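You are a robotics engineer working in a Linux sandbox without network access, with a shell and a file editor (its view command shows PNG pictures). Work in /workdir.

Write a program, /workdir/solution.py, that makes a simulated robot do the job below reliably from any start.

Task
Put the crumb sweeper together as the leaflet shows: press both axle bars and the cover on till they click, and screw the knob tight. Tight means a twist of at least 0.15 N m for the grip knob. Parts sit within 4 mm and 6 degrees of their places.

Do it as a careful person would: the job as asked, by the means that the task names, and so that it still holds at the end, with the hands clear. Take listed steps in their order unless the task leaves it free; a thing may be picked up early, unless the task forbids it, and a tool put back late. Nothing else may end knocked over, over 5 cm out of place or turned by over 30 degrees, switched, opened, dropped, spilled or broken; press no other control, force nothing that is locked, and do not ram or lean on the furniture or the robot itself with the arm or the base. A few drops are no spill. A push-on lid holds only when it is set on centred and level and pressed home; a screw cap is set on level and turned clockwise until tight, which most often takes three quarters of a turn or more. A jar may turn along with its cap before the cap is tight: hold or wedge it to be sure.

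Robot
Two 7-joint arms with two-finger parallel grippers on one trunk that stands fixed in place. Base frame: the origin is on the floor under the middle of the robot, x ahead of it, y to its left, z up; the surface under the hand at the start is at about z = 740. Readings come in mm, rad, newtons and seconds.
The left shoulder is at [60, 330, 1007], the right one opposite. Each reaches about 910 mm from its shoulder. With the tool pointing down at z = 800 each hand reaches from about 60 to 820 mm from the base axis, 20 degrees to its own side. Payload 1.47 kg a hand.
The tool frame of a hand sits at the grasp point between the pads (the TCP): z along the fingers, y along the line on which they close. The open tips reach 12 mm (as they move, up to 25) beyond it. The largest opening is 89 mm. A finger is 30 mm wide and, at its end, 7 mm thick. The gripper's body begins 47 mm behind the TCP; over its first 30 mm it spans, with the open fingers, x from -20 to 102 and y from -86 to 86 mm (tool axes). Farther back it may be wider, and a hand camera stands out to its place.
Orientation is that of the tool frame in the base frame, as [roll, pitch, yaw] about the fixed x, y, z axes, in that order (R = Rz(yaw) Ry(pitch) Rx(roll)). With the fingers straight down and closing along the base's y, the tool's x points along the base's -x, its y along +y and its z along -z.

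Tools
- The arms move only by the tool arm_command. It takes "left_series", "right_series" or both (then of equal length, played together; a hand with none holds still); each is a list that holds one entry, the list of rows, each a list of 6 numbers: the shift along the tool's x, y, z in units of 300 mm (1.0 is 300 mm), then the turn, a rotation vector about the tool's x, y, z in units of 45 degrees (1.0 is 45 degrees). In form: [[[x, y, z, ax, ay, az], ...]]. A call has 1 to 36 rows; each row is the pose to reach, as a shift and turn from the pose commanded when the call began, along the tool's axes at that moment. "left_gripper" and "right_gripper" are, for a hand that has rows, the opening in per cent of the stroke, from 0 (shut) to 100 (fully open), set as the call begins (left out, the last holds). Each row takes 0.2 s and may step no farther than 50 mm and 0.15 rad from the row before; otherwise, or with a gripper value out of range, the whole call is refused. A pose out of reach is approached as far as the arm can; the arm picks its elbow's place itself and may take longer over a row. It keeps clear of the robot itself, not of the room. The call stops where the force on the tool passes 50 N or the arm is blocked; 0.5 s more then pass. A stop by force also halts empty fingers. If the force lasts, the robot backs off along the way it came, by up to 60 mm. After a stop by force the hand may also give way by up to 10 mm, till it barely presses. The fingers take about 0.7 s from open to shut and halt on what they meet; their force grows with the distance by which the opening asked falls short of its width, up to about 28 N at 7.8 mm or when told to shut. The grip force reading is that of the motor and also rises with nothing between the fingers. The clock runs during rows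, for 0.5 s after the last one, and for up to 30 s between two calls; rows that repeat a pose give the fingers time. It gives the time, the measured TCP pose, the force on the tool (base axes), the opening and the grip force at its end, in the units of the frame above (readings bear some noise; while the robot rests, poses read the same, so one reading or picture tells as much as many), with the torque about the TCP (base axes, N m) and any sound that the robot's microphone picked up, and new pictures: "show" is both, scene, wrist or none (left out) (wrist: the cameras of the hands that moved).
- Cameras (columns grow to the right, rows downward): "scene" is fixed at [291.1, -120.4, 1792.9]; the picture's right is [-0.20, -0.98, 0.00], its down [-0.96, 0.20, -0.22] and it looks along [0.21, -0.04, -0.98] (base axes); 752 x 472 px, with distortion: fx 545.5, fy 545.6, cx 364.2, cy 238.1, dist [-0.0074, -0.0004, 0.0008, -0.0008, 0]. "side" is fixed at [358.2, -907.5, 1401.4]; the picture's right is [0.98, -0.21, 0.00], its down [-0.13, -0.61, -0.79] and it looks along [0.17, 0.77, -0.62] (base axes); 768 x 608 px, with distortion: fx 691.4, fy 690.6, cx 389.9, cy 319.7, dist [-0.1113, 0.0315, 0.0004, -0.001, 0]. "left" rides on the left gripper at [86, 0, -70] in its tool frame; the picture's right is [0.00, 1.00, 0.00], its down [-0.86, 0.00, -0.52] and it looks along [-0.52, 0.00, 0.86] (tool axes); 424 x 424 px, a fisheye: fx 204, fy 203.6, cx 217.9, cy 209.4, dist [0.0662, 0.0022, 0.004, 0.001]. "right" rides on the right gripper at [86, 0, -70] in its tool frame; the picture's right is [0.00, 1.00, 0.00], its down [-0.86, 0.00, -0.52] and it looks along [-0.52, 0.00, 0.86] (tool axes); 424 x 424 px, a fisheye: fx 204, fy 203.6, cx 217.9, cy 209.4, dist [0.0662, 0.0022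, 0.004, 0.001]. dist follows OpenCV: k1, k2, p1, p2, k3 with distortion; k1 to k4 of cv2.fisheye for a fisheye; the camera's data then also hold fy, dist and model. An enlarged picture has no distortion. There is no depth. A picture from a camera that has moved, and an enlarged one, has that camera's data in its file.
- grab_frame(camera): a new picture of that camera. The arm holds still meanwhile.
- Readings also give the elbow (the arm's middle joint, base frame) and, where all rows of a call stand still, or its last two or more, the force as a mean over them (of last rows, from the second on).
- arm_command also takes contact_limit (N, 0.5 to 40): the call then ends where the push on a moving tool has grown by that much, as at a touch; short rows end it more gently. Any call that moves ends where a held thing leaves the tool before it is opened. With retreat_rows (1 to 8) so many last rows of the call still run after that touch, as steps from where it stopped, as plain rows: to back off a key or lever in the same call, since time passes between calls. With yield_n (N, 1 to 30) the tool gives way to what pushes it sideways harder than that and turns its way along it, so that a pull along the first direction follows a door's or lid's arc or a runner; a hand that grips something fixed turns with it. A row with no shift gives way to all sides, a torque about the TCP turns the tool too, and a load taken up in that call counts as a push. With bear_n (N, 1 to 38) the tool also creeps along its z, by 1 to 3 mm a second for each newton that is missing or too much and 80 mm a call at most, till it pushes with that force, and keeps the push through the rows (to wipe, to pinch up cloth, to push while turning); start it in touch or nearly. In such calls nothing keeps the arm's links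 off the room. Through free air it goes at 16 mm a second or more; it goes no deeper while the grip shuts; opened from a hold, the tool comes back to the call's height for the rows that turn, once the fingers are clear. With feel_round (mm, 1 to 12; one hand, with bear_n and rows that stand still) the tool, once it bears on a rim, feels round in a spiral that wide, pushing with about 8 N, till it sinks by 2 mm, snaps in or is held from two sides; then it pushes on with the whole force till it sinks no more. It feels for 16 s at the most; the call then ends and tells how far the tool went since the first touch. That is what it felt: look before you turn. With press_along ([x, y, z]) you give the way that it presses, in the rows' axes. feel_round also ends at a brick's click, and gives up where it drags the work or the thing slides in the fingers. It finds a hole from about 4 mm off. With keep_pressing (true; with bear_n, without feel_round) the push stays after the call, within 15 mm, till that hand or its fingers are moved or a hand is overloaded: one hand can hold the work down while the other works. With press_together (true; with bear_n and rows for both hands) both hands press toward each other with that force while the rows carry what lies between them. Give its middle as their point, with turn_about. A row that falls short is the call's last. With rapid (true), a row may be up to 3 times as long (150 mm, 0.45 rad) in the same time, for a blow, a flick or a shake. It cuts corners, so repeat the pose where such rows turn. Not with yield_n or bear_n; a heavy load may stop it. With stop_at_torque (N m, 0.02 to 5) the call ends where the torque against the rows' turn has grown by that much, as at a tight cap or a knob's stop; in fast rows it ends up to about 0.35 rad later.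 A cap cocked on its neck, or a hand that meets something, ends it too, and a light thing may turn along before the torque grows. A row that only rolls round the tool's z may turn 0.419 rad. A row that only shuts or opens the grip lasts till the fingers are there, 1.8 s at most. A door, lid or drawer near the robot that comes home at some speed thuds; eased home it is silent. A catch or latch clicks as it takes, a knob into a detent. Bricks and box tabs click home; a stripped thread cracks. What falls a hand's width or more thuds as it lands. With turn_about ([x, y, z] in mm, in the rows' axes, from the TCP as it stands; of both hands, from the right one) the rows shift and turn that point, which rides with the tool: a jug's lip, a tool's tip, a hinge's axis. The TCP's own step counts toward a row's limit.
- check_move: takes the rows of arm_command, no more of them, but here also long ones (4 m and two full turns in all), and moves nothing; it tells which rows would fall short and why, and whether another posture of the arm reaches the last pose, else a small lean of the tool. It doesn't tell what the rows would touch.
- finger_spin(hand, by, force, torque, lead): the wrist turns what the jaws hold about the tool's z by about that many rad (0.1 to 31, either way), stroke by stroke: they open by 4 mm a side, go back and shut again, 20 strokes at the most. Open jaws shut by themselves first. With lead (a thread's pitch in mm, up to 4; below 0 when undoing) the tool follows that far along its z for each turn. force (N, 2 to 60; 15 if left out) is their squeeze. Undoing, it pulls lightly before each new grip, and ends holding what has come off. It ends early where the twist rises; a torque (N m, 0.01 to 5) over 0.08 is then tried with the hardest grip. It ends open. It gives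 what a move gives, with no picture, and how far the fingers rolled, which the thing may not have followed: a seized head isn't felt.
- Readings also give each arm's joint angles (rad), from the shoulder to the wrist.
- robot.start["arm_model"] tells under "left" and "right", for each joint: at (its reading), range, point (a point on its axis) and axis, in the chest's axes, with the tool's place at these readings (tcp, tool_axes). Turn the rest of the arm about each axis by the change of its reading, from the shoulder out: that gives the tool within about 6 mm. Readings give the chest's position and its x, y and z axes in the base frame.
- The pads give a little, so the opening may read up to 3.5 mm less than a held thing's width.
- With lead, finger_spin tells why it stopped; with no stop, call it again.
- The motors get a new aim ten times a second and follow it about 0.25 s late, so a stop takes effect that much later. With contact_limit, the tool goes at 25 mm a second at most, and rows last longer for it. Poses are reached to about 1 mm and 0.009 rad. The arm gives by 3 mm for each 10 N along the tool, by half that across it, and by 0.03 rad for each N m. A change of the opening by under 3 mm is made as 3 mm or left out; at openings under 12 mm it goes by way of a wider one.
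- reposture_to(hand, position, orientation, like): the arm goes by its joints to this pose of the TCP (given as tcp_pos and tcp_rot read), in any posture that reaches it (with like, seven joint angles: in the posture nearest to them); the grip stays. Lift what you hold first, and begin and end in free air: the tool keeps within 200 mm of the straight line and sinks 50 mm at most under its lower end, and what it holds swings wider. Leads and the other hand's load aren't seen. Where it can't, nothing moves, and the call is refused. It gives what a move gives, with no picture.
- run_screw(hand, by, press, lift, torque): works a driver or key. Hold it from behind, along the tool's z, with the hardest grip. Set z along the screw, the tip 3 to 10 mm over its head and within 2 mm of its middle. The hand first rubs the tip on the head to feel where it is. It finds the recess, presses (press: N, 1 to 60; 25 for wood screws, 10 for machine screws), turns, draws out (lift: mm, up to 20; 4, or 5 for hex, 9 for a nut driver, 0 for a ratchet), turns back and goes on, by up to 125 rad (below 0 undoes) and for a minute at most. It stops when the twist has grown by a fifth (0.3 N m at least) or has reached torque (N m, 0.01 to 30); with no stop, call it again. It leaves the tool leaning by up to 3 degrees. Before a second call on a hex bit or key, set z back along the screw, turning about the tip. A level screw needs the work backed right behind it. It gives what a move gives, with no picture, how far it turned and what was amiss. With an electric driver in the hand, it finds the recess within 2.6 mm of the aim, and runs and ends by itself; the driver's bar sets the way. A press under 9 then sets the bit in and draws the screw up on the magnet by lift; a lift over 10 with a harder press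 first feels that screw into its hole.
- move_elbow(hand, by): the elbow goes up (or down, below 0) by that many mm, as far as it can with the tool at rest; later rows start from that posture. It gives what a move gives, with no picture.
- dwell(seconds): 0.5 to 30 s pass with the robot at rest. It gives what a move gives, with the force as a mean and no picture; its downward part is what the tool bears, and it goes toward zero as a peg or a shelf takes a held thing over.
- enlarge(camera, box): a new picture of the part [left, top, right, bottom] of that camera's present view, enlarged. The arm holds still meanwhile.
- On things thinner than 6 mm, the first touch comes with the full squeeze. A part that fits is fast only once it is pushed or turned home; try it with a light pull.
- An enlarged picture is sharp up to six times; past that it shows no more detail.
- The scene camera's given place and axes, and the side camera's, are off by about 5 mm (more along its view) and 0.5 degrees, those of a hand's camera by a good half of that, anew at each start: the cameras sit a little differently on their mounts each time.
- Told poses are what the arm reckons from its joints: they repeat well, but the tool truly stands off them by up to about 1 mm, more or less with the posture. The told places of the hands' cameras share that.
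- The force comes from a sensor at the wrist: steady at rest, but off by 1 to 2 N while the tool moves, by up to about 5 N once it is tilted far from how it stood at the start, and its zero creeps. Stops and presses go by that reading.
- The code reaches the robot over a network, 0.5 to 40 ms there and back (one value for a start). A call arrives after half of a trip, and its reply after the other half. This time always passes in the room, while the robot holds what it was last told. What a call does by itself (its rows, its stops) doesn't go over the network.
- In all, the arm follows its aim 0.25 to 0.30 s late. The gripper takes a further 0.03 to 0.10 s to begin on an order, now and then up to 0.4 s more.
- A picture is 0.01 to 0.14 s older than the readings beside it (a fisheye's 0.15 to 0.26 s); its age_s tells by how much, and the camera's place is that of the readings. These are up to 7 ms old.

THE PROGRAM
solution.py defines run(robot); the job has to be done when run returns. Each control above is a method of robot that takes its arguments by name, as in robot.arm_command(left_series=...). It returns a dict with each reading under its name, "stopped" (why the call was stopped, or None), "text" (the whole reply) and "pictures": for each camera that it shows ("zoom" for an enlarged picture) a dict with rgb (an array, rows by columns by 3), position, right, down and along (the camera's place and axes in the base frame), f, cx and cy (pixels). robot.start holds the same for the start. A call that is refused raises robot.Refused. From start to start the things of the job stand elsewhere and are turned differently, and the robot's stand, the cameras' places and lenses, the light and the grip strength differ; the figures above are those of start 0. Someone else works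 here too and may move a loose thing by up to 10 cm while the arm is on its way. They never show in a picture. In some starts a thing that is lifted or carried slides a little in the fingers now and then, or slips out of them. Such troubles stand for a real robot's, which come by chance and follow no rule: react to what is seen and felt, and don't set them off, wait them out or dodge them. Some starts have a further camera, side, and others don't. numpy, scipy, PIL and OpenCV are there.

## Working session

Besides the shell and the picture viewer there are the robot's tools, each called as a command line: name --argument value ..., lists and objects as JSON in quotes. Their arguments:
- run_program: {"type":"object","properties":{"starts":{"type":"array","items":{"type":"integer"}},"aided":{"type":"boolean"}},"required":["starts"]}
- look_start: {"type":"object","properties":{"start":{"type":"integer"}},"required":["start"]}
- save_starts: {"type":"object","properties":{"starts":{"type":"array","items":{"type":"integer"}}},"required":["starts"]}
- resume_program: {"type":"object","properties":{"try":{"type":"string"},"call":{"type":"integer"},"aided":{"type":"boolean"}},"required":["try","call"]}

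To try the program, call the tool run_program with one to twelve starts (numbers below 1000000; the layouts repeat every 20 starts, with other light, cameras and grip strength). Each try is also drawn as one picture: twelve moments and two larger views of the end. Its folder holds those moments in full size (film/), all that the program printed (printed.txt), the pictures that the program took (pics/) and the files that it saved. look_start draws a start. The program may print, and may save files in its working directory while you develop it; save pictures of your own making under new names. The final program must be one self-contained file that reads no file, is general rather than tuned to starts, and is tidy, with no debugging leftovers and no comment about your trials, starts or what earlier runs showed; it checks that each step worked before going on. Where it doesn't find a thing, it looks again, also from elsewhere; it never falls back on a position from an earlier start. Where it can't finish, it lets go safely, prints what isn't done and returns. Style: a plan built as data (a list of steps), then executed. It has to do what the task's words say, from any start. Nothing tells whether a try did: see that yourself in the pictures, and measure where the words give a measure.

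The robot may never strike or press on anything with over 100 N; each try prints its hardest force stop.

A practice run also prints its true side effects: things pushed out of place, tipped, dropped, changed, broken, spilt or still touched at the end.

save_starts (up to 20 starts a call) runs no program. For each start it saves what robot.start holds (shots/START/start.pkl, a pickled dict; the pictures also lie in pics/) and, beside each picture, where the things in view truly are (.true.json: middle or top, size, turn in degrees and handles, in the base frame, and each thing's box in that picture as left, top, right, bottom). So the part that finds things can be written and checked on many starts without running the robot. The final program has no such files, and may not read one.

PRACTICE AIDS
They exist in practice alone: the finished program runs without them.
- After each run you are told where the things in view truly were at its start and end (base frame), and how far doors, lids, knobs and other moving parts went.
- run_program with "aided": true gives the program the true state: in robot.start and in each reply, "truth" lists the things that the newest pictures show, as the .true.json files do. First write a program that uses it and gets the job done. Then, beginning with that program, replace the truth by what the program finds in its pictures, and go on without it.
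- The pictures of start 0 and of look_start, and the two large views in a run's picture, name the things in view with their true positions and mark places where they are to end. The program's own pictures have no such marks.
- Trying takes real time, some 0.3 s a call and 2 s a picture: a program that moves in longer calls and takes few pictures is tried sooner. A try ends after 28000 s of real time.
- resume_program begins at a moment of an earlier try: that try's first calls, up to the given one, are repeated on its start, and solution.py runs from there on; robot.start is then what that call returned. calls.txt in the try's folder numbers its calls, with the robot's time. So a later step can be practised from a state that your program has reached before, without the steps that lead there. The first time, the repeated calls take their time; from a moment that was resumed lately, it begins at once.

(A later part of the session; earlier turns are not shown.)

```bash
cd /workdir; cat > tl.py <<'E'
import json,glob
for s in range(20):
    th={}
    for f in sorted(glob.glob(f'shots/{s}/pics/*.true.json')):
        for t in json.load(open(f))['things']:
            th[(t['name'],tuple(t['centre']))]=t
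    print('---',s, [f.split('_')[-1] for f in sorted(glob.glob(f'shots/{s}/pics/*.png'))])
    for k,t in sorted(th.items()):
        print('  ',t['name'],t['centre'],t['size'],t['yaw'],t['tilt'],t['foot_top_z'],{a:b for a,b in t.items() if a not in('name','centre','size','yaw','tilt','foot_top_z','box')} or '')
E
python3 tl.py
```

```text
--- 0 ['left.png', 'right.png', 'scene.png', 'side.png']
   axle bar [397.0, -250.0, 745.0] [186.0, 10.0, 10.0] -95.0 0 [740.0, 750.0] 
   axle bar [673.0, -215.0, 745.0] [186.0, 10.0, 10.0] -84.0 0 [740.0, 750.0] 
   brush comb [436.0, 179.0, 751.0] [8.0, 90.0, 23.0] 179.0 0 [740.0, 763.0] 
   brush roller [350.0, -64.0, 752.0] [24.0, 90.0, 24.0] 148.0 0 [740.0, 764.0] 
   brush roller [585.0, -147.0, 752.0] [24.0, 90.0, 24.0] 24.0 0 [740.0, 764.0] 
   crumb pan [471.0, -18.0, 752.0] [27.0, 70.0, 24.0] 61.0 0 [740.0, 764.0] 
   crumb pan [665.0, -32.0, 752.0] [27.0, 70.0, 24.0] 97.0 0 [740.0, 764.0] 
   grip knob [332.0, -155.0, 757.0] [44.0, 44.0, 35.0] 62.0 0 [740.0, 775.0] 
   leaflet [862.0, -192.0, 873.0] [420.0, 193.0, 265.0] -89.0 0 [740.0, 1005.0] 
   sweeper chassis [493.0, -165.0, 754.0] [192.0, 92.0, 27.0] -91.0 0 [740.0, 767.0] 
   sweeper cover [571.0, -444.0, 762.0] [199.0, 99.0, 44.0] 131.0 0 [740.0, 784.0] 
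   wheel axle [425.0, 76.0, 749.0] [18.0, 90.0, 18.0] 136.0 0 [740.0, 758.0] 
   wheel axle [690.0, 103.0, 749.0] [18.0, 90.0, 18.0] -71.0 0 [740.0, 758.0] 
--- 1 ['left.png', 'right.png', 'scene.png', 'side.png']
   axle bar [295.0, -39.0, 745.0] [186.0, 10.0, 10.0] -95.0 0 [740.0, 750.0] 
   axle bar [610.0, -135.0, 745.0] [186.0, 10.0, 10.0] 85.0 0 [740.0, 750.0] 
   brush comb [342.0, 218.0, 751.0] [8.0, 90.0, 23.0] -96.0 0 [740.0, 763.0] 
   brush roller [245.0, -43.0, 752.0] [24.0, 90.0, 24.0] -4.0 0 [740.0, 764.0] 
   brush roller [295.0, 134.0, 752.0] [24.0, 90.0, 24.0] -39.0 0 [740.0, 764.0] 
   crumb pan [556.0, 88.0, 752.0] [27.0, 70.0, 24.0] 75.0 0 [740.0, 764.0] 
   crumb pan [576.0, 221.0, 752.0] [27.0, 70.0, 24.0] -24.0 0 [740.0, 764.0] 
   grip knob [342.0, -320.0, 757.0] [44.0, 44.0, 35.0] -69.0 0 [740.0, 775.0] 
   leaflet [787.0, -132.0, 873.0] [420.0, 193.0, 265.0] -91.0 0 [740.0, 1005.0] 
   sweeper chassis [415.0, -49.0, 754.0] [192.0, 92.0, 27.0] -71.0 0 [740.0, 767.0] 
   sweeper cover [513.0, -357.0, 762.0] [199.0, 99.0, 44.0] -42.0 0 [740.0, 784.0] 
   wheel axle [458.0, 155.0, 749.0] [18.0, 90.0, 18.0] 63.0 0 [740.0, 758.0] 
   wheel axle [551.0, -114.0, 749.0] [18.0, 90.0, 18.0] 31.0 0 [740.0, 758.0] 
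--- 2 ['left.png', 'right.png', 'scene.png', 'side.png']
   axle bar [289.0, 39.0, 745.0] [186.0, 10.0, 10.0] -82.0 0 [740.0, 750.0] 
   axle bar [343.0, 35.0, 745.0] [186.0, 10.0, 10.0] -96.0 0 [740.0, 750.0] 
   brush comb [444.0, 320.0, 751.0] [8.0, 90.0, 23.0] 159.0 0 [740.0, 763.0] 
   brush roller [348.0, 329.0, 752.0] [24.0, 90.0, 24.0] -109.0 0 [740.0, 764.0] 
   brush roller [632.0, 43.0, 752.0] [24.0, 90.0, 24.0] 85.0 0 [740.0, 764.0] 
   crumb pan [461.0, 224.0, 752.0] [27.0, 70.0, 24.0] -24.0 0 [740.0, 764.0] 
   crumb pan [631.0, 275.0, 752.0] [27.0, 70.0, 24.0] -97.0 0 [740.0, 764.0] 
   grip knob [323.0, -193.0, 757.0] [44.0, 44.0, 35.0] -155.0 0 [740.0, 775.0] 
   leaflet [802.0, 39.0, 873.0] [420.0, 193.0, 265.0] -93.0 0 [740.0, 1005.0] 
   sweeper chassis [495.0, 13.0, 754.0] [192.0, 92.0, 27.0] -88.0 0 [740.0, 767.0] 
   sweeper cover [498.0, -217.0, 762.0] [199.0, 99.0, 44.0] 173.0 0 [740.0, 784.0] 
   wheel axle [353.0, 255.0, 749.0] [18.0, 90.0, 18.0] -118.0 0 [740.0, 758.0] 
   wheel axle [615.0, -41.0, 749.0] [18.0, 90.0, 18.0] -54.0 0 [740.0, 758.0] 
--- 3 ['left.png', 'right.png', 'scene.png', 'side.png']
   axle bar [335.0, 85.0, 745.0] [186.0, 10.0, 10.0] 96.0 0 [740.0, 750.0] 
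   axle bar [373.0, -215.0, 745.0] [186.0, 10.0, 10.0] 91.0 0 [740.0, 750.0] 
   brush comb [672.0, 74.0, 751.0] [8.0, 90.0, 23.0] -168.0 0 [740.0, 763.0] 
   brush roller [406.0, 213.0, 752.0] [24.0, 90.0, 24.0] 38.0 0 [740.0, 764.0] 
   brush roller [733.0, 64.0, 752.0] [24.0, 90.0, 24.0] -15.0 0 [740.0, 764.0] 
   crumb pan [701.0, 230.0, 752.0] [27.0, 70.0, 24.0] 83.0 0 [740.0, 764.0] 
   crumb pan [706.0, -66.0, 752.0] [27.0, 70.0, 24.0] -164.0 0 [740.0, 764.0] 
   grip knob [596.0, -194.0, 757.0] [44.0, 44.0, 35.0] 94.0 0 [740.0, 775.0] 
   sweeper chassis [529.0, -31.0, 754.0] [192.0, 92.0, 27.0] -23.0 0 [740.0, 767.0] 
   sweeper cover [553.0, -375.0, 762.0] [199.0, 99.0, 44.0] 69.0 0 [740.0, 784.0] 
   wheel axle [444.0, 115.0, 749.0] [18.0, 90.0, 18.0] -111.0 0 [740.0, 758.0] 
   wheel axle [553.0, 301.0, 749.0] [18.0, 90.0, 18.0] 178.0 0 [740.0, 758.0] 
--- 4 ['left.png', 'right.png', 'scene.png', 'side.png']
   axle bar [346.0, 13.0, 745.0] [186.0, 10.0, 10.0] 93.0 0 [740.0, 750.0] 
   axle bar [394.0, -20.0, 745.0] [186.0, 10.0, 10.0] -81.0 0 [740.0, 750.0] 
   brush comb [507.0, 356.0, 751.0] [8.0, 90.0, 23.0] 50.0 0 [740.0, 763.0] 
   brush roller [370.0, -216.0, 752.0] [24.0, 90.0, 24.0] 159.0 0 [740.0, 764.0] 
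   brush roller [557.0, 235.0, 752.0] [24.0, 90.0, 24.0] 84.0 0 [740.0, 764.0] 
   crumb pan [625.0, 126.0, 752.0] [27.0, 70.0, 24.0] -17.0 0 [740.0, 764.0] 
   crumb pan [695.0, 201.0, 752.0] [27.0, 70.0, 24.0] 34.0 0 [740.0, 764.0] 
   grip knob [637.0, -88.0, 757.0] [44.0, 44.0, 35.0] 135.0 0 [740.0, 775.0] 
   leaflet [834.0, -68.0, 873.0] [420.0, 193.0, 265.0] -91.0 0 [740.0, 1005.0] 
   sweeper chassis [506.0, -28.0, 754.0] [192.0, 92.0, 27.0] -111.0 0 [740.0, 767.0] 
   sweeper cover [495.0, -358.0, 762.0] [199.0, 99.0, 44.0] 102.0 0 [740.0, 784.0] 
   wheel axle [385.0, 251.0, 749.0] [18.0, 90.0, 18.0] -20.0 0 [740.0, 758.0] 
   wheel axle [482.0, 149.0, 749.0] [18.0, 90.0, 18.0] -10.0 0 [740.0, 758.0] 
--- 5 ['left.png', 'right.png', 'scene.png', 'side.png']
   axle bar [499.0, 77.0, 745.0] [186.0, 10.0, 10.0] 102.0 0 [740.0, 750.0] 
   axle bar [654.0, -145.0, 745.0] [186.0, 10.0, 10.0] -108.0 0 [740.0, 750.0] 
   brush comb [410.0, 176.0, 751.0] [8.0, 90.0, 23.0] -127.0 0 [740.0, 763.0] 
   brush roller [368.0, 63.0, 752.0] [24.0, 90.0, 24.0] 67.0 0 [740.0, 764.0] 
   brush roller [412.0, -196.0, 752.0] [24.0, 90.0, 24.0] -28.0 0 [740.0, 764.0] 
   crumb pan [590.0, 36.0, 752.0] [27.0, 70.0, 24.0] 6.0 0 [740.0, 764.0] 
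   crumb pan [662.0, 58.0, 752.0] [27.0, 70.0, 24.0] 103.0 0 [740.0, 764.0] 
   grip knob [553.0, -412.0, 757.0] [44.0, 44.0, 35.0] -174.0 0 [740.0, 775.0] 
   leaflet [863.0, -59.0, 873.0] [420.0, 193.0, 265.0] -98.0 0 [740.0, 1005.0] 
   sweeper chassis [540.0, -150.0, 754.0] [192.0, 92.0, 27.0] -90.0 0 [740.0, 767.0] 
   sweeper cover [658.0, -438.0, 762.0] [199.0, 99.0, 44.0] -92.0 0 [740.0, 784.0] 
   wheel axle [425.0, -53.0, 749.0] [18.0, 90.0, 18.0] -162.0 0 [740.0, 758.0] 
   wheel axle [616.0, 157.0, 749.0] [18.0, 90.0, 18.0] -86.0 0 [740.0, 758.0] 
--- 6 ['left.png', 'right.png', 'scene.png', 'side.png']
   axle bar [275.0, -178.0, 745.0] [186.0, 10.0, 10.0] -92.0 0 [740.0, 750.0] 
   axle bar [368.0, 78.0, 745.0] [186.0, 10.0, 10.0] -168.0 0 [740.0, 750.0] 
   brush comb [456.0, 345.0, 751.0] [8.0, 90.0, 23.0] 63.0 0 [740.0, 763.0] 
   brush roller [346.0, 143.0, 752.0] [24.0, 90.0, 24.0] 88.0 0 [740.0, 764.0] 
   brush roller [525.0, 37.0, 752.0] [24.0, 90.0, 24.0] 137.0 0 [740.0, 764.0] 
   crumb pan [431.0, 187.0, 752.0] [27.0, 70.0, 24.0] -92.0 0 [740.0, 764.0] 
   crumb pan [628.0, -26.0, 752.0] [27.0, 70.0, 24.0] 26.0 0 [740.0, 764.0] 
   grip knob [387.0, -377.0, 757.0] [44.0, 44.0, 35.0] -105.0 0 [740.0, 775.0] 
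   leaflet [789.0, -114.0, 873.0] [420.0, 193.0, 265.0] -89.0 0 [740.0, 1005.0] 
   sweeper chassis [381.0, -76.0, 754.0] [192.0, 92.0, 27.0] 112.0 0 [740.0, 767.0] 
   sweeper cover [538.0, -361.0, 762.0] [199.0, 99.0, 44.0] 46.0 0 [740.0, 784.0] 
   wheel axle [270.0, 214.0, 749.0] [18.0, 90.0, 18.0] -67.0 0 [740.0, 758.0] 
   wheel axle [462.0, 139.0, 749.0] [18.0, 90.0, 18.0] 82.0 0 [740.0, 758.0] 
--- 7 ['left.png', 'right.png', 'scene.png', 'side.png']
   axle bar [319.0, 10.0, 745.0] [186.0, 10.0, 10.0] -90.0 0 [740.0, 750.0] 
   axle bar [377.0, -17.0, 745.0] [186.0, 10.0, 10.0] -89.0 0 [740.0, 750.0] 
   brush comb [566.0, 378.0, 751.0] [8.0, 90.0, 23.0] 53.0 0 [740.0, 763.0] 
   brush roller [439.0, 368.0, 752.0] [24.0, 90.0, 24.0] -141.0 0 [740.0, 764.0] 
   brush roller [593.0, 123.0, 752.0] [24.0, 90.0, 24.0] -90.0 0 [740.0, 764.0] 
   crumb pan [571.0, -81.0, 752.0] [27.0, 70.0, 24.0] 45.0 0 [740.0, 764.0] 
   crumb pan [690.0, 283.0, 752.0] [27.0, 70.0, 24.0] -25.0 0 [740.0, 764.0] 
   grip knob [340.0, -212.0, 757.0] [44.0, 44.0, 35.0] 92.0 0 [740.0, 775.0] 
   sweeper chassis [510.0, 27.0, 754.0] [192.0, 92.0, 27.0] 180.0 0 [740.0, 767.0] 
   sweeper cover [589.0, -239.0, 762.0] [199.0, 99.0, 44.0] 157.0 0 [740.0, 784.0] 
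   wheel axle [386.0, 189.0, 749.0] [18.0, 90.0, 18.0] -126.0 0 [740.0, 758.0] 
   wheel axle [581.0, 251.0, 749.0] [18.0, 90.0, 18.0] -52.0 0 [740.0, 758.0] 
--- 8 ['left.png', 'right.png', 'scene.png', 'side.png']
   axle bar [377.0, -118.0, 745.0] [186.0, 10.0, 10.0] -120.0 0 [740.0, 750.0] 
   axle bar [453.0, -181.0, 745.0] [186.0, 10.0, 10.0] 91.0 0 [740.0, 750.0] 
   brush comb [658.0, 35.0, 751.0] [8.0, 90.0, 23.0] -133.0 0 [740.0, 763.0] 
   brush roller [569.0, 171.0, 752.0] [24.0, 90.0, 24.0] -80.0 0 [740.0, 764.0] 
   brush roller [677.0, -208.0, 752.0] [24.0, 90.0, 24.0] -139.0 0 [740.0, 764.0] 
   crumb pan [700.0, -67.0, 752.0] [27.0, 70.0, 24.0] 106.0 0 [740.0, 764.0] 
   crumb pan [736.0, 51.0, 752.0] [27.0, 70.0, 24.0] 14.0 0 [740.0, 764.0] 
   grip knob [361.0, -249.0, 757.0] [44.0, 44.0, 35.0] -5.0 0 [740.0, 775.0] 
   sweeper chassis [552.0, -123.0, 754.0] [192.0, 92.0, 27.0] -93.0 0 [740.0, 767.0] 
   sweeper cover [531.0, -412.0, 762.0] [199.0, 99.0, 44.0] -80.0 0 [740.0, 784.0] 
   wheel axle [391.0, 29.0, 749.0] [18.0, 90.0, 18.0] 166.0 0 [740.0, 758.0] 
   wheel axle [413.0, 141.0, 749.0] [18.0, 90.0, 18.0] -67.0 0 [740.0, 758.0] 
--- 9 ['left.png', 'right.png', 'scene.png', 'side.png']
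   axle bar [278.0, -13.0, 745.0] [186.0, 10.0, 10.0] 93.0 0 [740.0, 750.0] 
   axle bar [339.0, -83.0, 745.0] [186.0, 10.0, 10.0] -83.0 0 [740.0, 750.0] 
   brush comb [409.0, 132.0, 751.0] [8.0, 90.0, 23.0] -167.0 0 [740.0, 763.0] 
   brush roller [477.0, 141.0, 752.0] [24.0, 90.0, 24.0] 10.0 0 [740.0, 764.0] 
   brush roller [584.0, -73.0, 752.0] [24.0, 90.0, 24.0] -58.0 0 [740.0, 764.0] 
   crumb pan [568.0, 159.0, 752.0] [27.0, 70.0, 24.0] -83.0 0 [740.0, 764.0] 
   crumb pan [583.0, 293.0, 752.0] [27.0, 70.0, 24.0] -59.0 0 [740.0, 764.0] 
   grip knob [563.0, -191.0, 757.0] [44.0, 44.0, 35.0] -95.0 0 [740.0, 775.0] 
   sweeper chassis [428.0, -85.0, 754.0] [192.0, 92.0, 27.0] -97.0 0 [740.0, 767.0] 
   sweeper cover [511.0, -363.0, 762.0] [199.0, 99.0, 44.0] 61.0 0 [740.0, 784.0] 
   wheel axle [343.0, 94.0, 749.0] [18.0, 90.0, 18.0] 160.0 0 [740.0, 758.0] 
   wheel axle [406.0, 315.0, 749.0] [18.0, 90.0, 18.0] -138.0 0 [740.0, 758.0] 
--- 10 ['left.png', 'right.png', 'scene.png', 'side.png']
   axle bar [398.0, -207.0, 745.0] [186.0, 10.0, 10.0] -79.0 0 [740.0, 750.0] 
   axle bar [475.0, -6.0, 745.0] [186.0, 10.0, 10.0] 158.0 0 [740.0, 750.0] 
   brush comb [421.0, 156.0, 751.0] [8.0, 90.0, 23.0] 24.0 0 [740.0, 763.0] 
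   brush roller [490.0, 98.0, 752.0] [24.0, 90.0, 24.0] -164.0 0 [740.0, 764.0] 
   brush roller [764.0, 57.0, 752.0] [24.0, 90.0, 24.0] -130.0 0 [740.0, 764.0] 
   crumb pan [611.0, 196.0, 752.0] [27.0, 70.0, 24.0] 15.0 0 [740.0, 764.0] 
   crumb pan [744.0, 182.0, 752.0] [27.0, 70.0, 24.0] -139.0 0 [740.0, 764.0] 
   grip knob [496.0, -303.0, 757.0] [44.0, 44.0, 35.0] -57.0 0 [740.0, 775.0] 
   sweeper chassis [697.0, -101.0, 754.0] [192.0, 92.0, 27.0] 92.0 0 [740.0, 767.0] 
   sweeper cover [647.0, -381.0, 762.0] [199.0, 99.0, 44.0] -82.0 0 [740.0, 784.0] 
   wheel axle [512.0, -196.0, 749.0] [18.0, 90.0, 18.0] -13.0 0 [740.0, 758.0] 
   wheel axle [634.0, 86.0, 749.0] [18.0, 90.0, 18.0] -118.0 0 [740.0, 758.0] 
--- 11 ['left.png', 'right.png', 'scene.png', 'side.png']
   axle bar [327.0, -82.0, 745.0] [186.0, 10.0, 10.0] -95.0 0 [740.0, 750.0] 
   axle bar [369.0, -134.0, 745.0] [186.0, 10.0, 10.0] -89.0 0 [740.0, 750.0] 
   brush comb [607.0, 133.0, 751.0] [8.0, 90.0, 23.0] 99.0 0 [740.0, 763.0] 
   brush roller [394.0, 182.0, 752.0] [24.0, 90.0, 24.0] 6.0 0 [740.0, 764.0] 
   brush roller [493.0, -66.0, 752.0] [24.0, 90.0, 24.0] 82.0 0 [740.0, 764.0] 
   crumb pan [517.0, 203.0, 752.0] [27.0, 70.0, 24.0] 104.0 0 [740.0, 764.0] 
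   crumb pan [588.0, 36.0, 752.0] [27.0, 70.0, 24.0] -94.0 0 [740.0, 764.0] 
   grip knob [326.0, -297.0, 757.0] [44.0, 44.0, 35.0] -17.0 0 [740.0, 775.0] 
   leaflet [823.0, -239.0, 873.0] [420.0, 193.0, 265.0] -96.0 0 [740.0, 1005.0] 
   sweeper chassis [500.0, -206.0, 754.0] [192.0, 92.0, 27.0] -180.0 0 [740.0, 767.0] 
   sweeper cover [521.0, -433.0, 762.0] [199.0, 99.0, 44.0] 163.0 0 [740.0, 784.0] 
   wheel axle [480.0, 22.0, 749.0] [18.0, 90.0, 18.0] -57.0 0 [740.0, 758.0] 
   wheel axle [660.0, -101.0, 749.0] [18.0, 90.0, 18.0] 163.0 0 [740.0, 758.0] 
--- 12 ['left.png', 'right.png', 'scene.png', 'side.png']
   axle bar [398.0, -289.0, 745.0] [186.0, 10.0, 10.0] 106.0 0 [740.0, 750.0] 
   axle bar [693.0, -220.0, 745.0] [186.0, 10.0, 10.0] -35.0 0 [740.0, 750.0] 
   brush comb [437.0, 59.0, 751.0] [8.0, 90.0, 23.0] -81.0 0 [740.0, 763.0] 
   brush roller [536.0, 178.0, 752.0] [24.0, 90.0, 24.0] 59.0 0 [740.0, 764.0] 
   brush roller [560.0, 42.0, 752.0] [24.0, 90.0, 24.0] 58.0 0 [740.0, 764.0] 
   crumb pan [528.0, -43.0, 752.0] [27.0, 70.0, 24.0] -2.0 0 [740.0, 764.0] 
   crumb pan [741.0, -18.0, 752.0] [27.0, 70.0, 24.0] -73.0 0 [740.0, 764.0] 
   grip knob [505.0, -512.0, 757.0] [44.0, 44.0, 35.0] -126.0 0 [740.0, 775.0] 
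   sweeper chassis [538.0, -232.0, 754.0] [192.0, 92.0, 27.0] -86.0 0 [740.0, 767.0] 
   sweeper cover [697.0, -511.0, 762.0] [199.0, 99.0, 44.0] 172.0 0 [740.0, 784.0] 
   wheel axle [618.0, -36.0, 749.0] [18.0, 90.0, 18.0] -105.0 0 [740.0, 758.0] 
   wheel axle [642.0, 103.0, 749.0] [18.0, 90.0, 18.0] 180.0 0 [740.0, 758.0] 
--- 13 ['left.png', 'right.png', 'scene.png', 'side.png']
   axle bar [387.0, 8.0, 745.0] [186.0, 10.0, 10.0] -94.0 0 [740.0, 750.0] 
   axle bar [441.0, -92.0, 745.0] [186.0, 10.0, 10.0] -86.0 0 [740.0, 750.0] 
   brush comb [684.0, 265.0, 751.0] [8.0, 90.0, 23.0] 171.0 0 [740.0, 763.0] 
   brush roller [648.0, -29.0, 752.0] [24.0, 90.0, 24.0] -113.0 0 [740.0, 764.0] 
   brush roller [674.0, 162.0, 752.0] [24.0, 90.0, 24.0] -76.0 0 [740.0, 764.0] 
   crumb pan [523.0, 317.0, 752.0] [27.0, 70.0, 24.0] 47.0 0 [740.0, 764.0] 
   crumb pan [672.0, 66.0, 752.0] [27.0, 70.0, 24.0] 143.0 0 [740.0, 764.0] 
   grip knob [419.0, -238.0, 757.0] [44.0, 44.0, 35.0] 25.0 0 [740.0, 775.0] 
   leaflet [836.0, -189.0, 873.0] [420.0, 193.0, 265.0] -91.0 0 [740.0, 1005.0] 
   sweeper chassis [525.0, -20.0, 754.0] [192.0, 92.0, 27.0] -84.0 0 [740.0, 767.0] 
   sweeper cover [626.0, -331.0, 762.0] [199.0, 99.0, 44.0] 103.0 0 [740.0, 784.0] 
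   wheel axle [460.0, 164.0, 749.0] [18.0, 90.0, 18.0] 89.0 0 [740.0, 758.0] 
   wheel axle [516.0, 130.0, 749.0] [18.0, 90.0, 18.0] 91.0 0 [740.0, 758.0] 
--- 14 ['left.png', 'right.png', 'scene.png', 'side.png']
   axle bar [404.0, -218.0, 745.0] [186.0, 10.0, 10.0] 142.0 0 [740.0, 750.0] 
   axle bar [653.0, -216.0, 745.0] [186.0, 10.0, 10.0] 118.0 0 [740.0, 750.0] 
   brush comb [401.0, -89.0, 751.0] [8.0, 90.0, 23.0] -70.0 0 [740.0, 763.0] 
   brush roller [434.0, 141.0, 752.0] [24.0, 90.0, 24.0] -166.0 0 [740.0, 764.0] 
   brush roller [595.0, 125.0, 752.0] [24.0, 90.0, 24.0] -93.0 0 [740.0, 764.0] 
   crumb pan [602.0, 29.0, 752.0] [27.0, 70.0, 24.0] 81.0 0 [740.0, 764.0] 
   crumb pan [605.0, 219.0, 752.0] [27.0, 70.0, 24.0] 137.0 0 [740.0, 764.0] 
   grip knob [480.0, -334.0, 757.0] [44.0, 44.0, 35.0] 33.0 0 [740.0, 775.0] 
   sweeper chassis [540.0, -150.0, 754.0] [192.0, 92.0, 27.0] -90.0 0 [740.0, 767.0] 
   sweeper cover [568.0, -459.0, 762.0] [199.0, 99.0, 44.0] -4.0 0 [740.0, 784.0] 
   wheel axle [400.0, -37.0, 749.0] [18.0, 90.0, 18.0] 101.0 0 [740.0, 758.0] 
   wheel axle [506.0, 34.0, 749.0] [18.0, 90.0, 18.0] -35.0 0 [740.0, 758.0] 
--- 15 ['left.png', 'right.png', 'scene.png', 'side.png']
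   axle bar [331.0, -180.0, 745.0] [186.0, 10.0, 10.0] -90.0 0 [740.0, 750.0] 
   axle bar [399.0, -131.0, 745.0] [186.0, 10.0, 10.0] -93.0 0 [740.0, 750.0] 
   brush comb [467.0, 179.0, 751.0] [8.0, 90.0, 23.0] 159.0 0 [740.0, 763.0] 
   brush roller [309.0, 65.0, 752.0] [24.0, 90.0, 24.0] -10.0 0 [740.0, 764.0] 
   brush roller [658.0, 142.0, 752.0] [24.0, 90.0, 24.0] -18.0 0 [740.0, 764.0] 
   crumb pan [604.0, 39.0, 752.0] [27.0, 70.0, 24.0] -6.0 0 [740.0, 764.0] 
   crumb pan [642.0, -88.0, 752.0] [27.0, 70.0, 24.0] -98.0 0 [740.0, 764.0] 
   grip knob [637.0, -191.0, 757.0] [44.0, 44.0, 35.0] 107.0 0 [740.0, 775.0] 
   sweeper chassis [481.0, -105.0, 754.0] [192.0, 92.0, 27.0] -91.0 0 [740.0, 767.0] 
   sweeper cover [559.0, -360.0, 762.0] [199.0, 99.0, 44.0] -24.0 0 [740.0, 784.0] 
   wheel axle [399.0, 52.0, 749.0] [18.0, 90.0, 18.0] 26.0 0 [740.0, 758.0] 
   wheel axle [555.0, 136.0, 749.0] [18.0, 90.0, 18.0] 141.0 0 [740.0, 758.0] 
--- 16 ['left.png', 'right.png', 'scene.png', 'side.png']
   axle bar [331.0, -20.0, 745.0] [186.0, 10.0, 10.0] -90.0 0 [740.0, 750.0] 
   axle bar [392.0, -110.0, 745.0] [186.0, 10.0, 10.0] -101.0 0 [740.0, 750.0] 
   brush comb [369.0, 144.0, 751.0] [8.0, 90.0, 23.0] -94.0 0 [740.0, 763.0] 
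   brush roller [503.0, 110.0, 752.0] [24.0, 90.0, 24.0] -86.0 0 [740.0, 764.0] 
   brush roller [657.0, 249.0, 752.0] [24.0, 90.0, 24.0] -35.0 0 [740.0, 764.0] 
   crumb pan [400.0, 72.0, 752.0] [27.0, 70.0, 24.0] -96.0 0 [740.0, 764.0] 
   crumb pan [436.0, 294.0, 752.0] [27.0, 70.0, 24.0] -113.0 0 [740.0, 764.0] 
   grip knob [358.0, -373.0, 757.0] [44.0, 44.0, 35.0] 23.0 0 [740.0, 775.0] 
   sweeper chassis [574.0, 1.0, 754.0] [192.0, 92.0, 27.0] 162.0 0 [740.0, 767.0] 
   sweeper cover [556.0, -220.0, 762.0] [199.0, 99.0, 44.0] 139.0 0 [740.0, 784.0] 
   wheel axle [264.0, -39.0, 749.0] [18.0, 90.0, 18.0] 41.0 0 [740.0, 758.0] 
   wheel axle [540.0, 323.0, 749.0] [18.0, 90.0, 18.0] 28.0 0 [740.0, 758.0] 
--- 17 ['left.png', 'right.png', 'scene.png', 'side.png']
   axle bar [298.0, -82.0, 745.0] [186.0, 10.0, 10.0] 91.0 0 [740.0, 750.0] 
   axle bar [440.0, -294.0, 745.0] [186.0, 10.0, 10.0] 45.0 0 [740.0, 750.0] 
   brush comb [403.0, 204.0, 751.0] [8.0, 90.0, 23.0] 107.0 0 [740.0, 763.0] 
   brush roller [501.0, 63.0, 752.0] [24.0, 90.0, 24.0] -122.0 0 [740.0, 764.0] 
   brush roller [632.0, -83.0, 752.0] [24.0, 90.0, 24.0] -81.0 0 [740.0, 764.0] 
   crumb pan [612.0, 60.0, 752.0] [27.0, 70.0, 24.0] -91.0 0 [740.0, 764.0] 
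   crumb pan [669.0, 186.0, 752.0] [27.0, 70.0, 24.0] -123.0 0 [740.0, 764.0] 
   grip knob [551.0, -219.0, 757.0] [44.0, 44.0, 35.0] -168.0 0 [740.0, 775.0] 
   sweeper chassis [419.0, -79.0, 754.0] [192.0, 92.0, 27.0] 0.0 0 [740.0, 767.0] 
   sweeper cover [630.0, -405.0, 762.0] [199.0, 99.0, 44.0] -98.0 0 [740.0, 784.0] 
   wheel axle [320.0, 115.0, 749.0] [18.0, 90.0, 18.0] 169.0 0 [740.0, 758.0] 
   wheel axle [369.0, 9.0, 749.0] [18.0, 90.0, 18.0] -97.0 0 [740.0, 758.0] 
--- 18 ['left.png', 'right.png', 'scene.png', 'side.png']
   axle bar [317.0, -74.0, 745.0] [186.0, 10.0, 10.0] 97.0 0 [740.0, 750.0] 
   axle bar [399.0, -101.0, 745.0] [186.0, 10.0, 10.0] -91.0 0 [740.0, 750.0] 
   brush comb [518.0, 136.0, 751.0] [8.0, 90.0, 23.0] -2.0 0 [740.0, 763.0] 
   brush roller [627.0, 151.0, 752.0] [24.0, 90.0, 24.0] 69.0 0 [740.0, 764.0] 
   brush roller [627.0, 253.0, 752.0] [24.0, 90.0, 24.0] -25.0 0 [740.0, 764.0] 
   crumb pan [344.0, 191.0, 752.0] [27.0, 70.0, 24.0] -25.0 0 [740.0, 764.0] 
   crumb pan [402.0, 86.0, 752.0] [27.0, 70.0, 24.0] -56.0 0 [740.0, 764.0] 
   grip knob [487.0, 20.0, 757.0] [44.0, 44.0, 35.0] 122.0 0 [740.0, 775.0] 
   sweeper chassis [588.0, -9.0, 754.0] [192.0, 92.0, 27.0] 90.0 0 [740.0, 767.0] 
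   sweeper cover [572.0, -242.0, 762.0] [199.0, 99.0, 44.0] 10.0 0 [740.0, 784.0] 
   wheel axle [417.0, 270.0, 749.0] [18.0, 90.0, 18.0] -90.0 0 [740.0, 758.0] 
   wheel axle [515.0, 367.0, 749.0] [18.0, 90.0, 18.0] -129.0 0 [740.0, 758.0] 
--- 19 ['left.png', 'right.png', 'scene.png', 'side.png']
   axle bar [267.0, -90.0, 745.0] [186.0, 10.0, 10.0] -103.0 0 [740.0, 750.0] 
   axle bar [318.0, -99.0, 745.0] [186.0, 10.0, 10.0] -88.0 0 [740.0, 750.0] 
   brush comb [395.0, 91.0, 751.0] [8.0, 90.0, 23.0] 161.0 0 [740.0, 763.0] 
   brush roller [424.0, 225.0, 752.0] [24.0, 90.0, 24.0] 83.0 0 [740.0, 764.0] 
   brush roller [603.0, 15.0, 752.0] [24.0, 90.0, 24.0] -29.0 0 [740.0, 764.0] 
   crumb pan [549.0, 176.0, 752.0] [27.0, 70.0, 24.0] 34.0 0 [740.0, 764.0] 
   crumb pan [694.0, 156.0, 752.0] [27.0, 70.0, 24.0] 65.0 0 [740.0, 764.0] 
   grip knob [391.0, -372.0, 757.0] [44.0, 44.0, 35.0] -2.0 0 [740.0, 775.0] 
   leaflet [808.0, -110.0, 873.0] [420.0, 193.0, 265.0] -93.0 0 [740.0, 1005.0] 
   sweeper chassis [564.0, -151.0, 754.0] [192.0, 92.0, 27.0] 90.0 0 [740.0, 767.0] 
   sweeper cover [413.0, -155.0, 762.0] [199.0, 99.0, 44.0] 97.0 0 [740.0, 784.0] 
   wheel axle [256.0, 107.0, 749.0] [18.0, 90.0, 18.0] -1.0 0 [740.0, 758.0] 
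   wheel axle [515.0, 77.0, 749.0] [18.0, 90.0, 18.0] 157.0 0 [740.0, 758.0] 
```

```bash
cd /workdir; mkdir -p v; python3 -c "
from PIL import Image
for k in range(0,20,6):
    W=Image.new('RGB',(752*2,472*3))
    for i,s in enumerate(range(k,min(k+6,20))):
        W.paste(Image.open(f'shots/{s}/pics/000_scene.png'),((i%2)*752,(i//2)*472))
    W.save(f'v/sc{k}.png')
"
```

```text
(no output)
```

View /workdir/v/sc0.png

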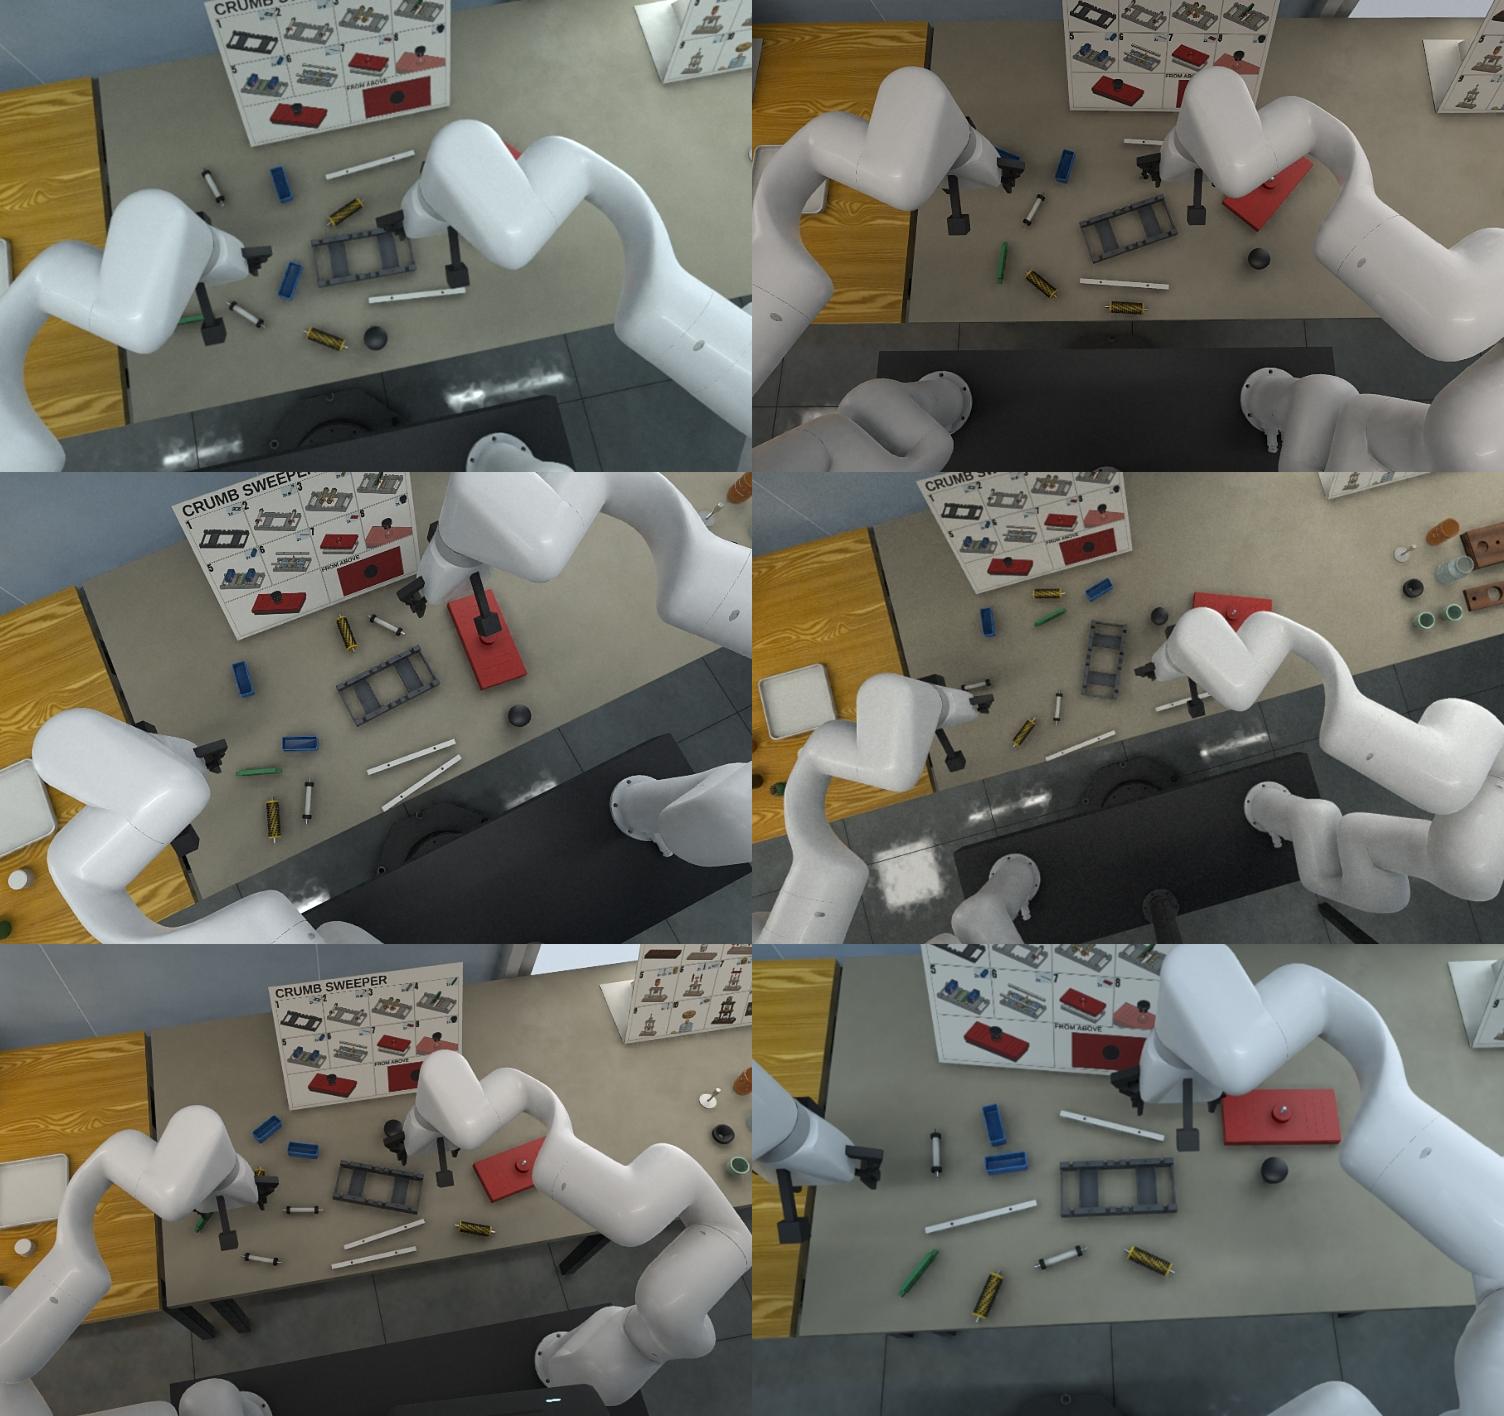

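View /workdir/v/sc6.png

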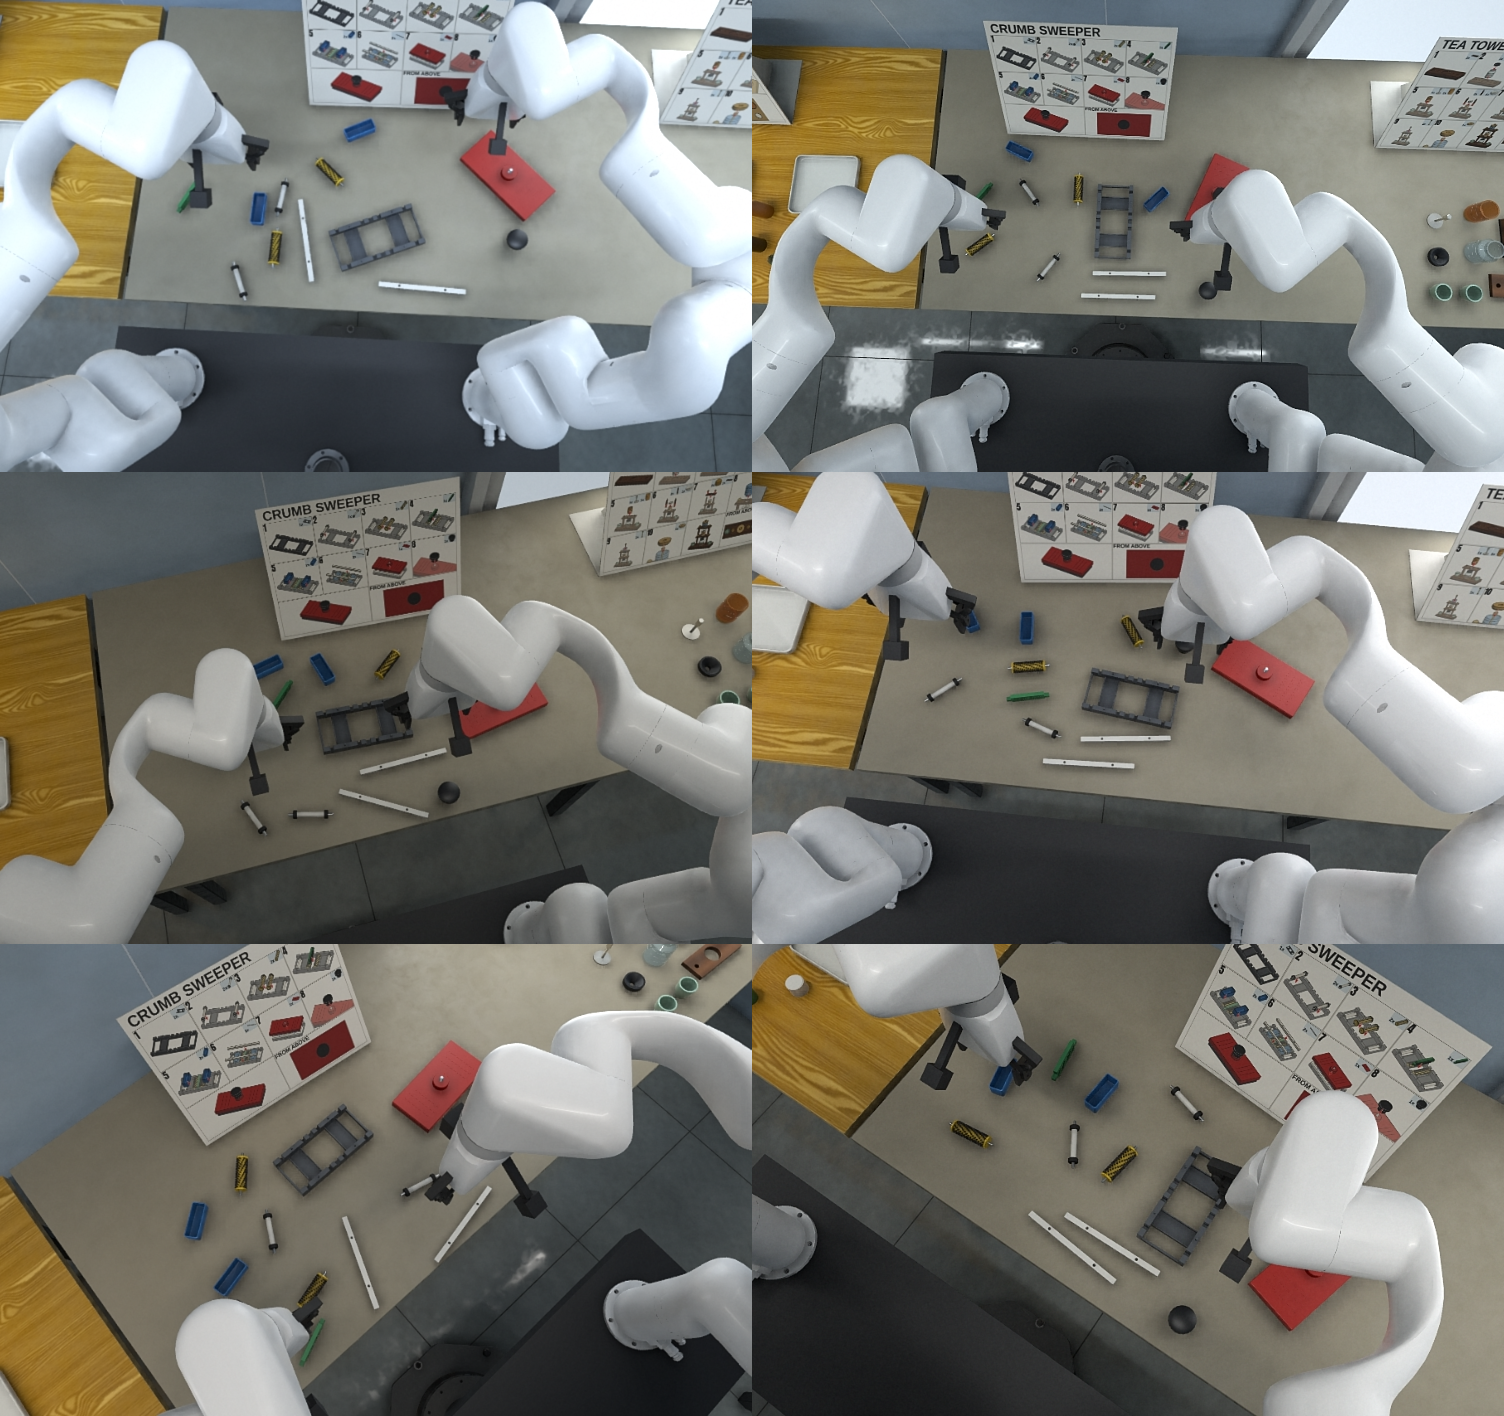

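```bash
cd /workdir; cat > solution.py <<'E'
import numpy as np
from PIL import Image
def run(robot):
    def z(cam,box,name):
        r=robot.enlarge(camera=cam,box=box)
        p=r['pictures']['zoom']
        print(name,{k:(v if k!='rgb' else v.shape) for k,v in p.items()}); print(r['text'][:300])
        Image.fromarray(p['rgb']).save(name+'.png')
    z('scene',[225,15,335,100],'l1')
    z('scene',[320,15,430,100],'l2')
    z('scene',[225,65,335,145],'l3')
    z('scene',[320,65,430,145],'l4')
    z('scene',[315,175,405,265],'ch')
    print([m for m in dir(robot) if not m.startswith('_')])
E
```

```text
(no output)
```

run_program --starts '[7]' --aided true

```text
start 7: the program ran to its end; ended at 1 s after 5 calls; force stops 0; side effects: none; picture: runs/002_start7/film.png
truly, at the start (base frame, mm): sweeper chassis middle [510.0, 27.0, 754.0], turned 180.0 degrees; wheel axle middle [386.0, 189.0, 749.0], turned -126.0 degrees; brush roller middle [593.0, 123.0, 752.0], turned -90.0 degrees; crumb pan middle [690.0, 283.0, 752.0], turned -25.0 degrees; wheel axle middle [581.0, 251.0, 749.0], turned -52.0 degrees; brush roller middle [439.0, 368.0, 752.0], turned -141.0 degrees; crumb pan middle [571.0, -81.0, 752.0], turned 45.0 degrees; brush comb middle [566.0, 378.0, 751.0], turned 53.0 degrees; axle bar middle [377.0, -17.0, 745.0], turned -89.0 degrees; axle bar middle [319.0, 10.0, 745.0], turned -90.0 degrees; sweeper cover middle [589.0, -239.0, 762.0], turned 157.0 degrees; grip knob middle [340.0, -212.0, 757.0], turned 92.0 degrees
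truly, at the end (base frame, mm): sweeper chassis middle [510.0, 27.0, 754.0], turned 180.0 degrees; wheel axle middle [386.0, 189.0, 749.0], turned -126.0 degrees; brush roller middle [593.0, 123.0, 752.0], turned -90.0 degrees; crumb pan middle [690.0, 283.0, 752.0], turned -25.0 degrees; wheel axle middle [581.0, 251.0, 749.0], turned -52.0 degrees; brush roller middle [439.0, 368.0, 752.0], turned -141.0 degrees; crumb pan middle [571.0, -81.0, 752.0], turned 45.0 degrees; brush comb middle [566.0, 378.0, 751.0], turned 53.0 degrees; axle bar middle [377.0, -17.0, 745.0], turned -89.0 degrees; axle bar middle [319.0, 10.0, 745.0], turned -90.0 degrees; sweeper cover middle [589.0, -239.0, 762.0], turned 157.0 degrees; grip knob middle [340.0, -212.0, 757.0], turned 92.0 degrees
l1 {'position': array([ 293.3,    6.2, 1853.6]), 'right': array([ 0.0374, -0.9993,  0.    ]), 'down': array([-0.9872, -0.0369, -0.1554]), 'along': array([ 0.1553,  0.0058, -0.9878]), 'f': 2398.6, 'cx': 840.3, 'cy': 1233.1, 'age_s': 0.079, 'rgb': (472, 752, 3)}
5.51 times; it has an f, cx and cy of its own
l2 {'position': array([ 293.3,    6.2, 1853.6]), 'right': array([ 0.0374, -0.9993,  0.    ]), 'down': array([-0.9872, -0.0369, -0.1554]), 'along': array([ 0.1553,  0.0058, -0.9878]), 'f': 2398.6, 'cx': 315.6, 'cy': 1233.1, 'age_s': 0.084, 'rgb': (472, 752, 3)}
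5.51 times; it has an f, cx and cy of its own
l3 {'position': array([ 293.3,    6.2, 1853.6]), 'right': array([ 0.0374, -0.9993,  0.    ]), 'down': array([-0.9872, -0.0369, -0.1554]), 'along': array([ 0.1553,  0.0058, -0.9878]), 'f': 2556.3, 'cx': 870.6, 'cy': 1018.4, 'age_s': 0.098, 'rgb': (472, 752, 3)}
5.87 times; it has an f, cx and cy of its own
l4 {'position': array([ 293.3,    6.2, 1853.6]), 'right': array([ 0.0374, -0.9993,  0.    ]), 'down': array([-0.9872, -0.0369, -0.1554]), 'along': array([ 0.1553,  0.0058, -0.9878]), 'f': 2556.3, 'cx': 311.9, 'cy': 1018.4, 'age_s': 0.092, 'rgb': (472, 752, 3)}
5.87 times; it has an f, cx and cy of its own
ch {'position': array([ 293.3,    6.2, 1853.6]), 'right': array([ 0.0374, -0.9993,  0.    ]), 'down': array([-0.9872, -0.0369, -0.1554]), 'along': array([ 0.1553,  0.0058, -0.9878]), 'f': 2280.2, 'cx': 397.9, 'cy': 330.6, 'age_s': 0.093, 'rgb': (472, 752, 3)}
5.24 times; it has an f, cx and cy of its own
['Refused', 'start']
```

```bash
cd /workdir; ls -R runs/002_start7; python3 -c "
from PIL import Image
W=Image.new('RGB',(752*2,472*2))
for i,n in enumerate(['l1','l2','l3','l4']):
    W.paste(Image.open(f'runs/002_start7/{n}.png'),((i%2)*752,(i//2)*472))
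W.save('v/leaf.png')"
```

```text
runs/002_start7:
calls.txt
ch.png
film
film.png
l1.png
l2.png
l3.png
l4.png
pics
printed.txt
solution.py

runs/002_start7/film:
00_0s.png
01_0s.png
02_0s.png
03_0s.png
04_0s.png
05_0s.png
06_1s.png
07_1s.png
08_1s.png
09_1s.png
10_1s.png
11_1s.png

runs/002_start7/pics:
000_left.json
000_left.png
000_right.json
000_right.png
000_scene.json
000_scene.png
000_side.json
000_side.png
001_zoom.json
001_zoom.png
002_zoom.json
002_zoom.png
003_zoom.json
003_zoom.png
004_zoom.json
004_zoom.png
005_zoom.json
005_zoom.png
```

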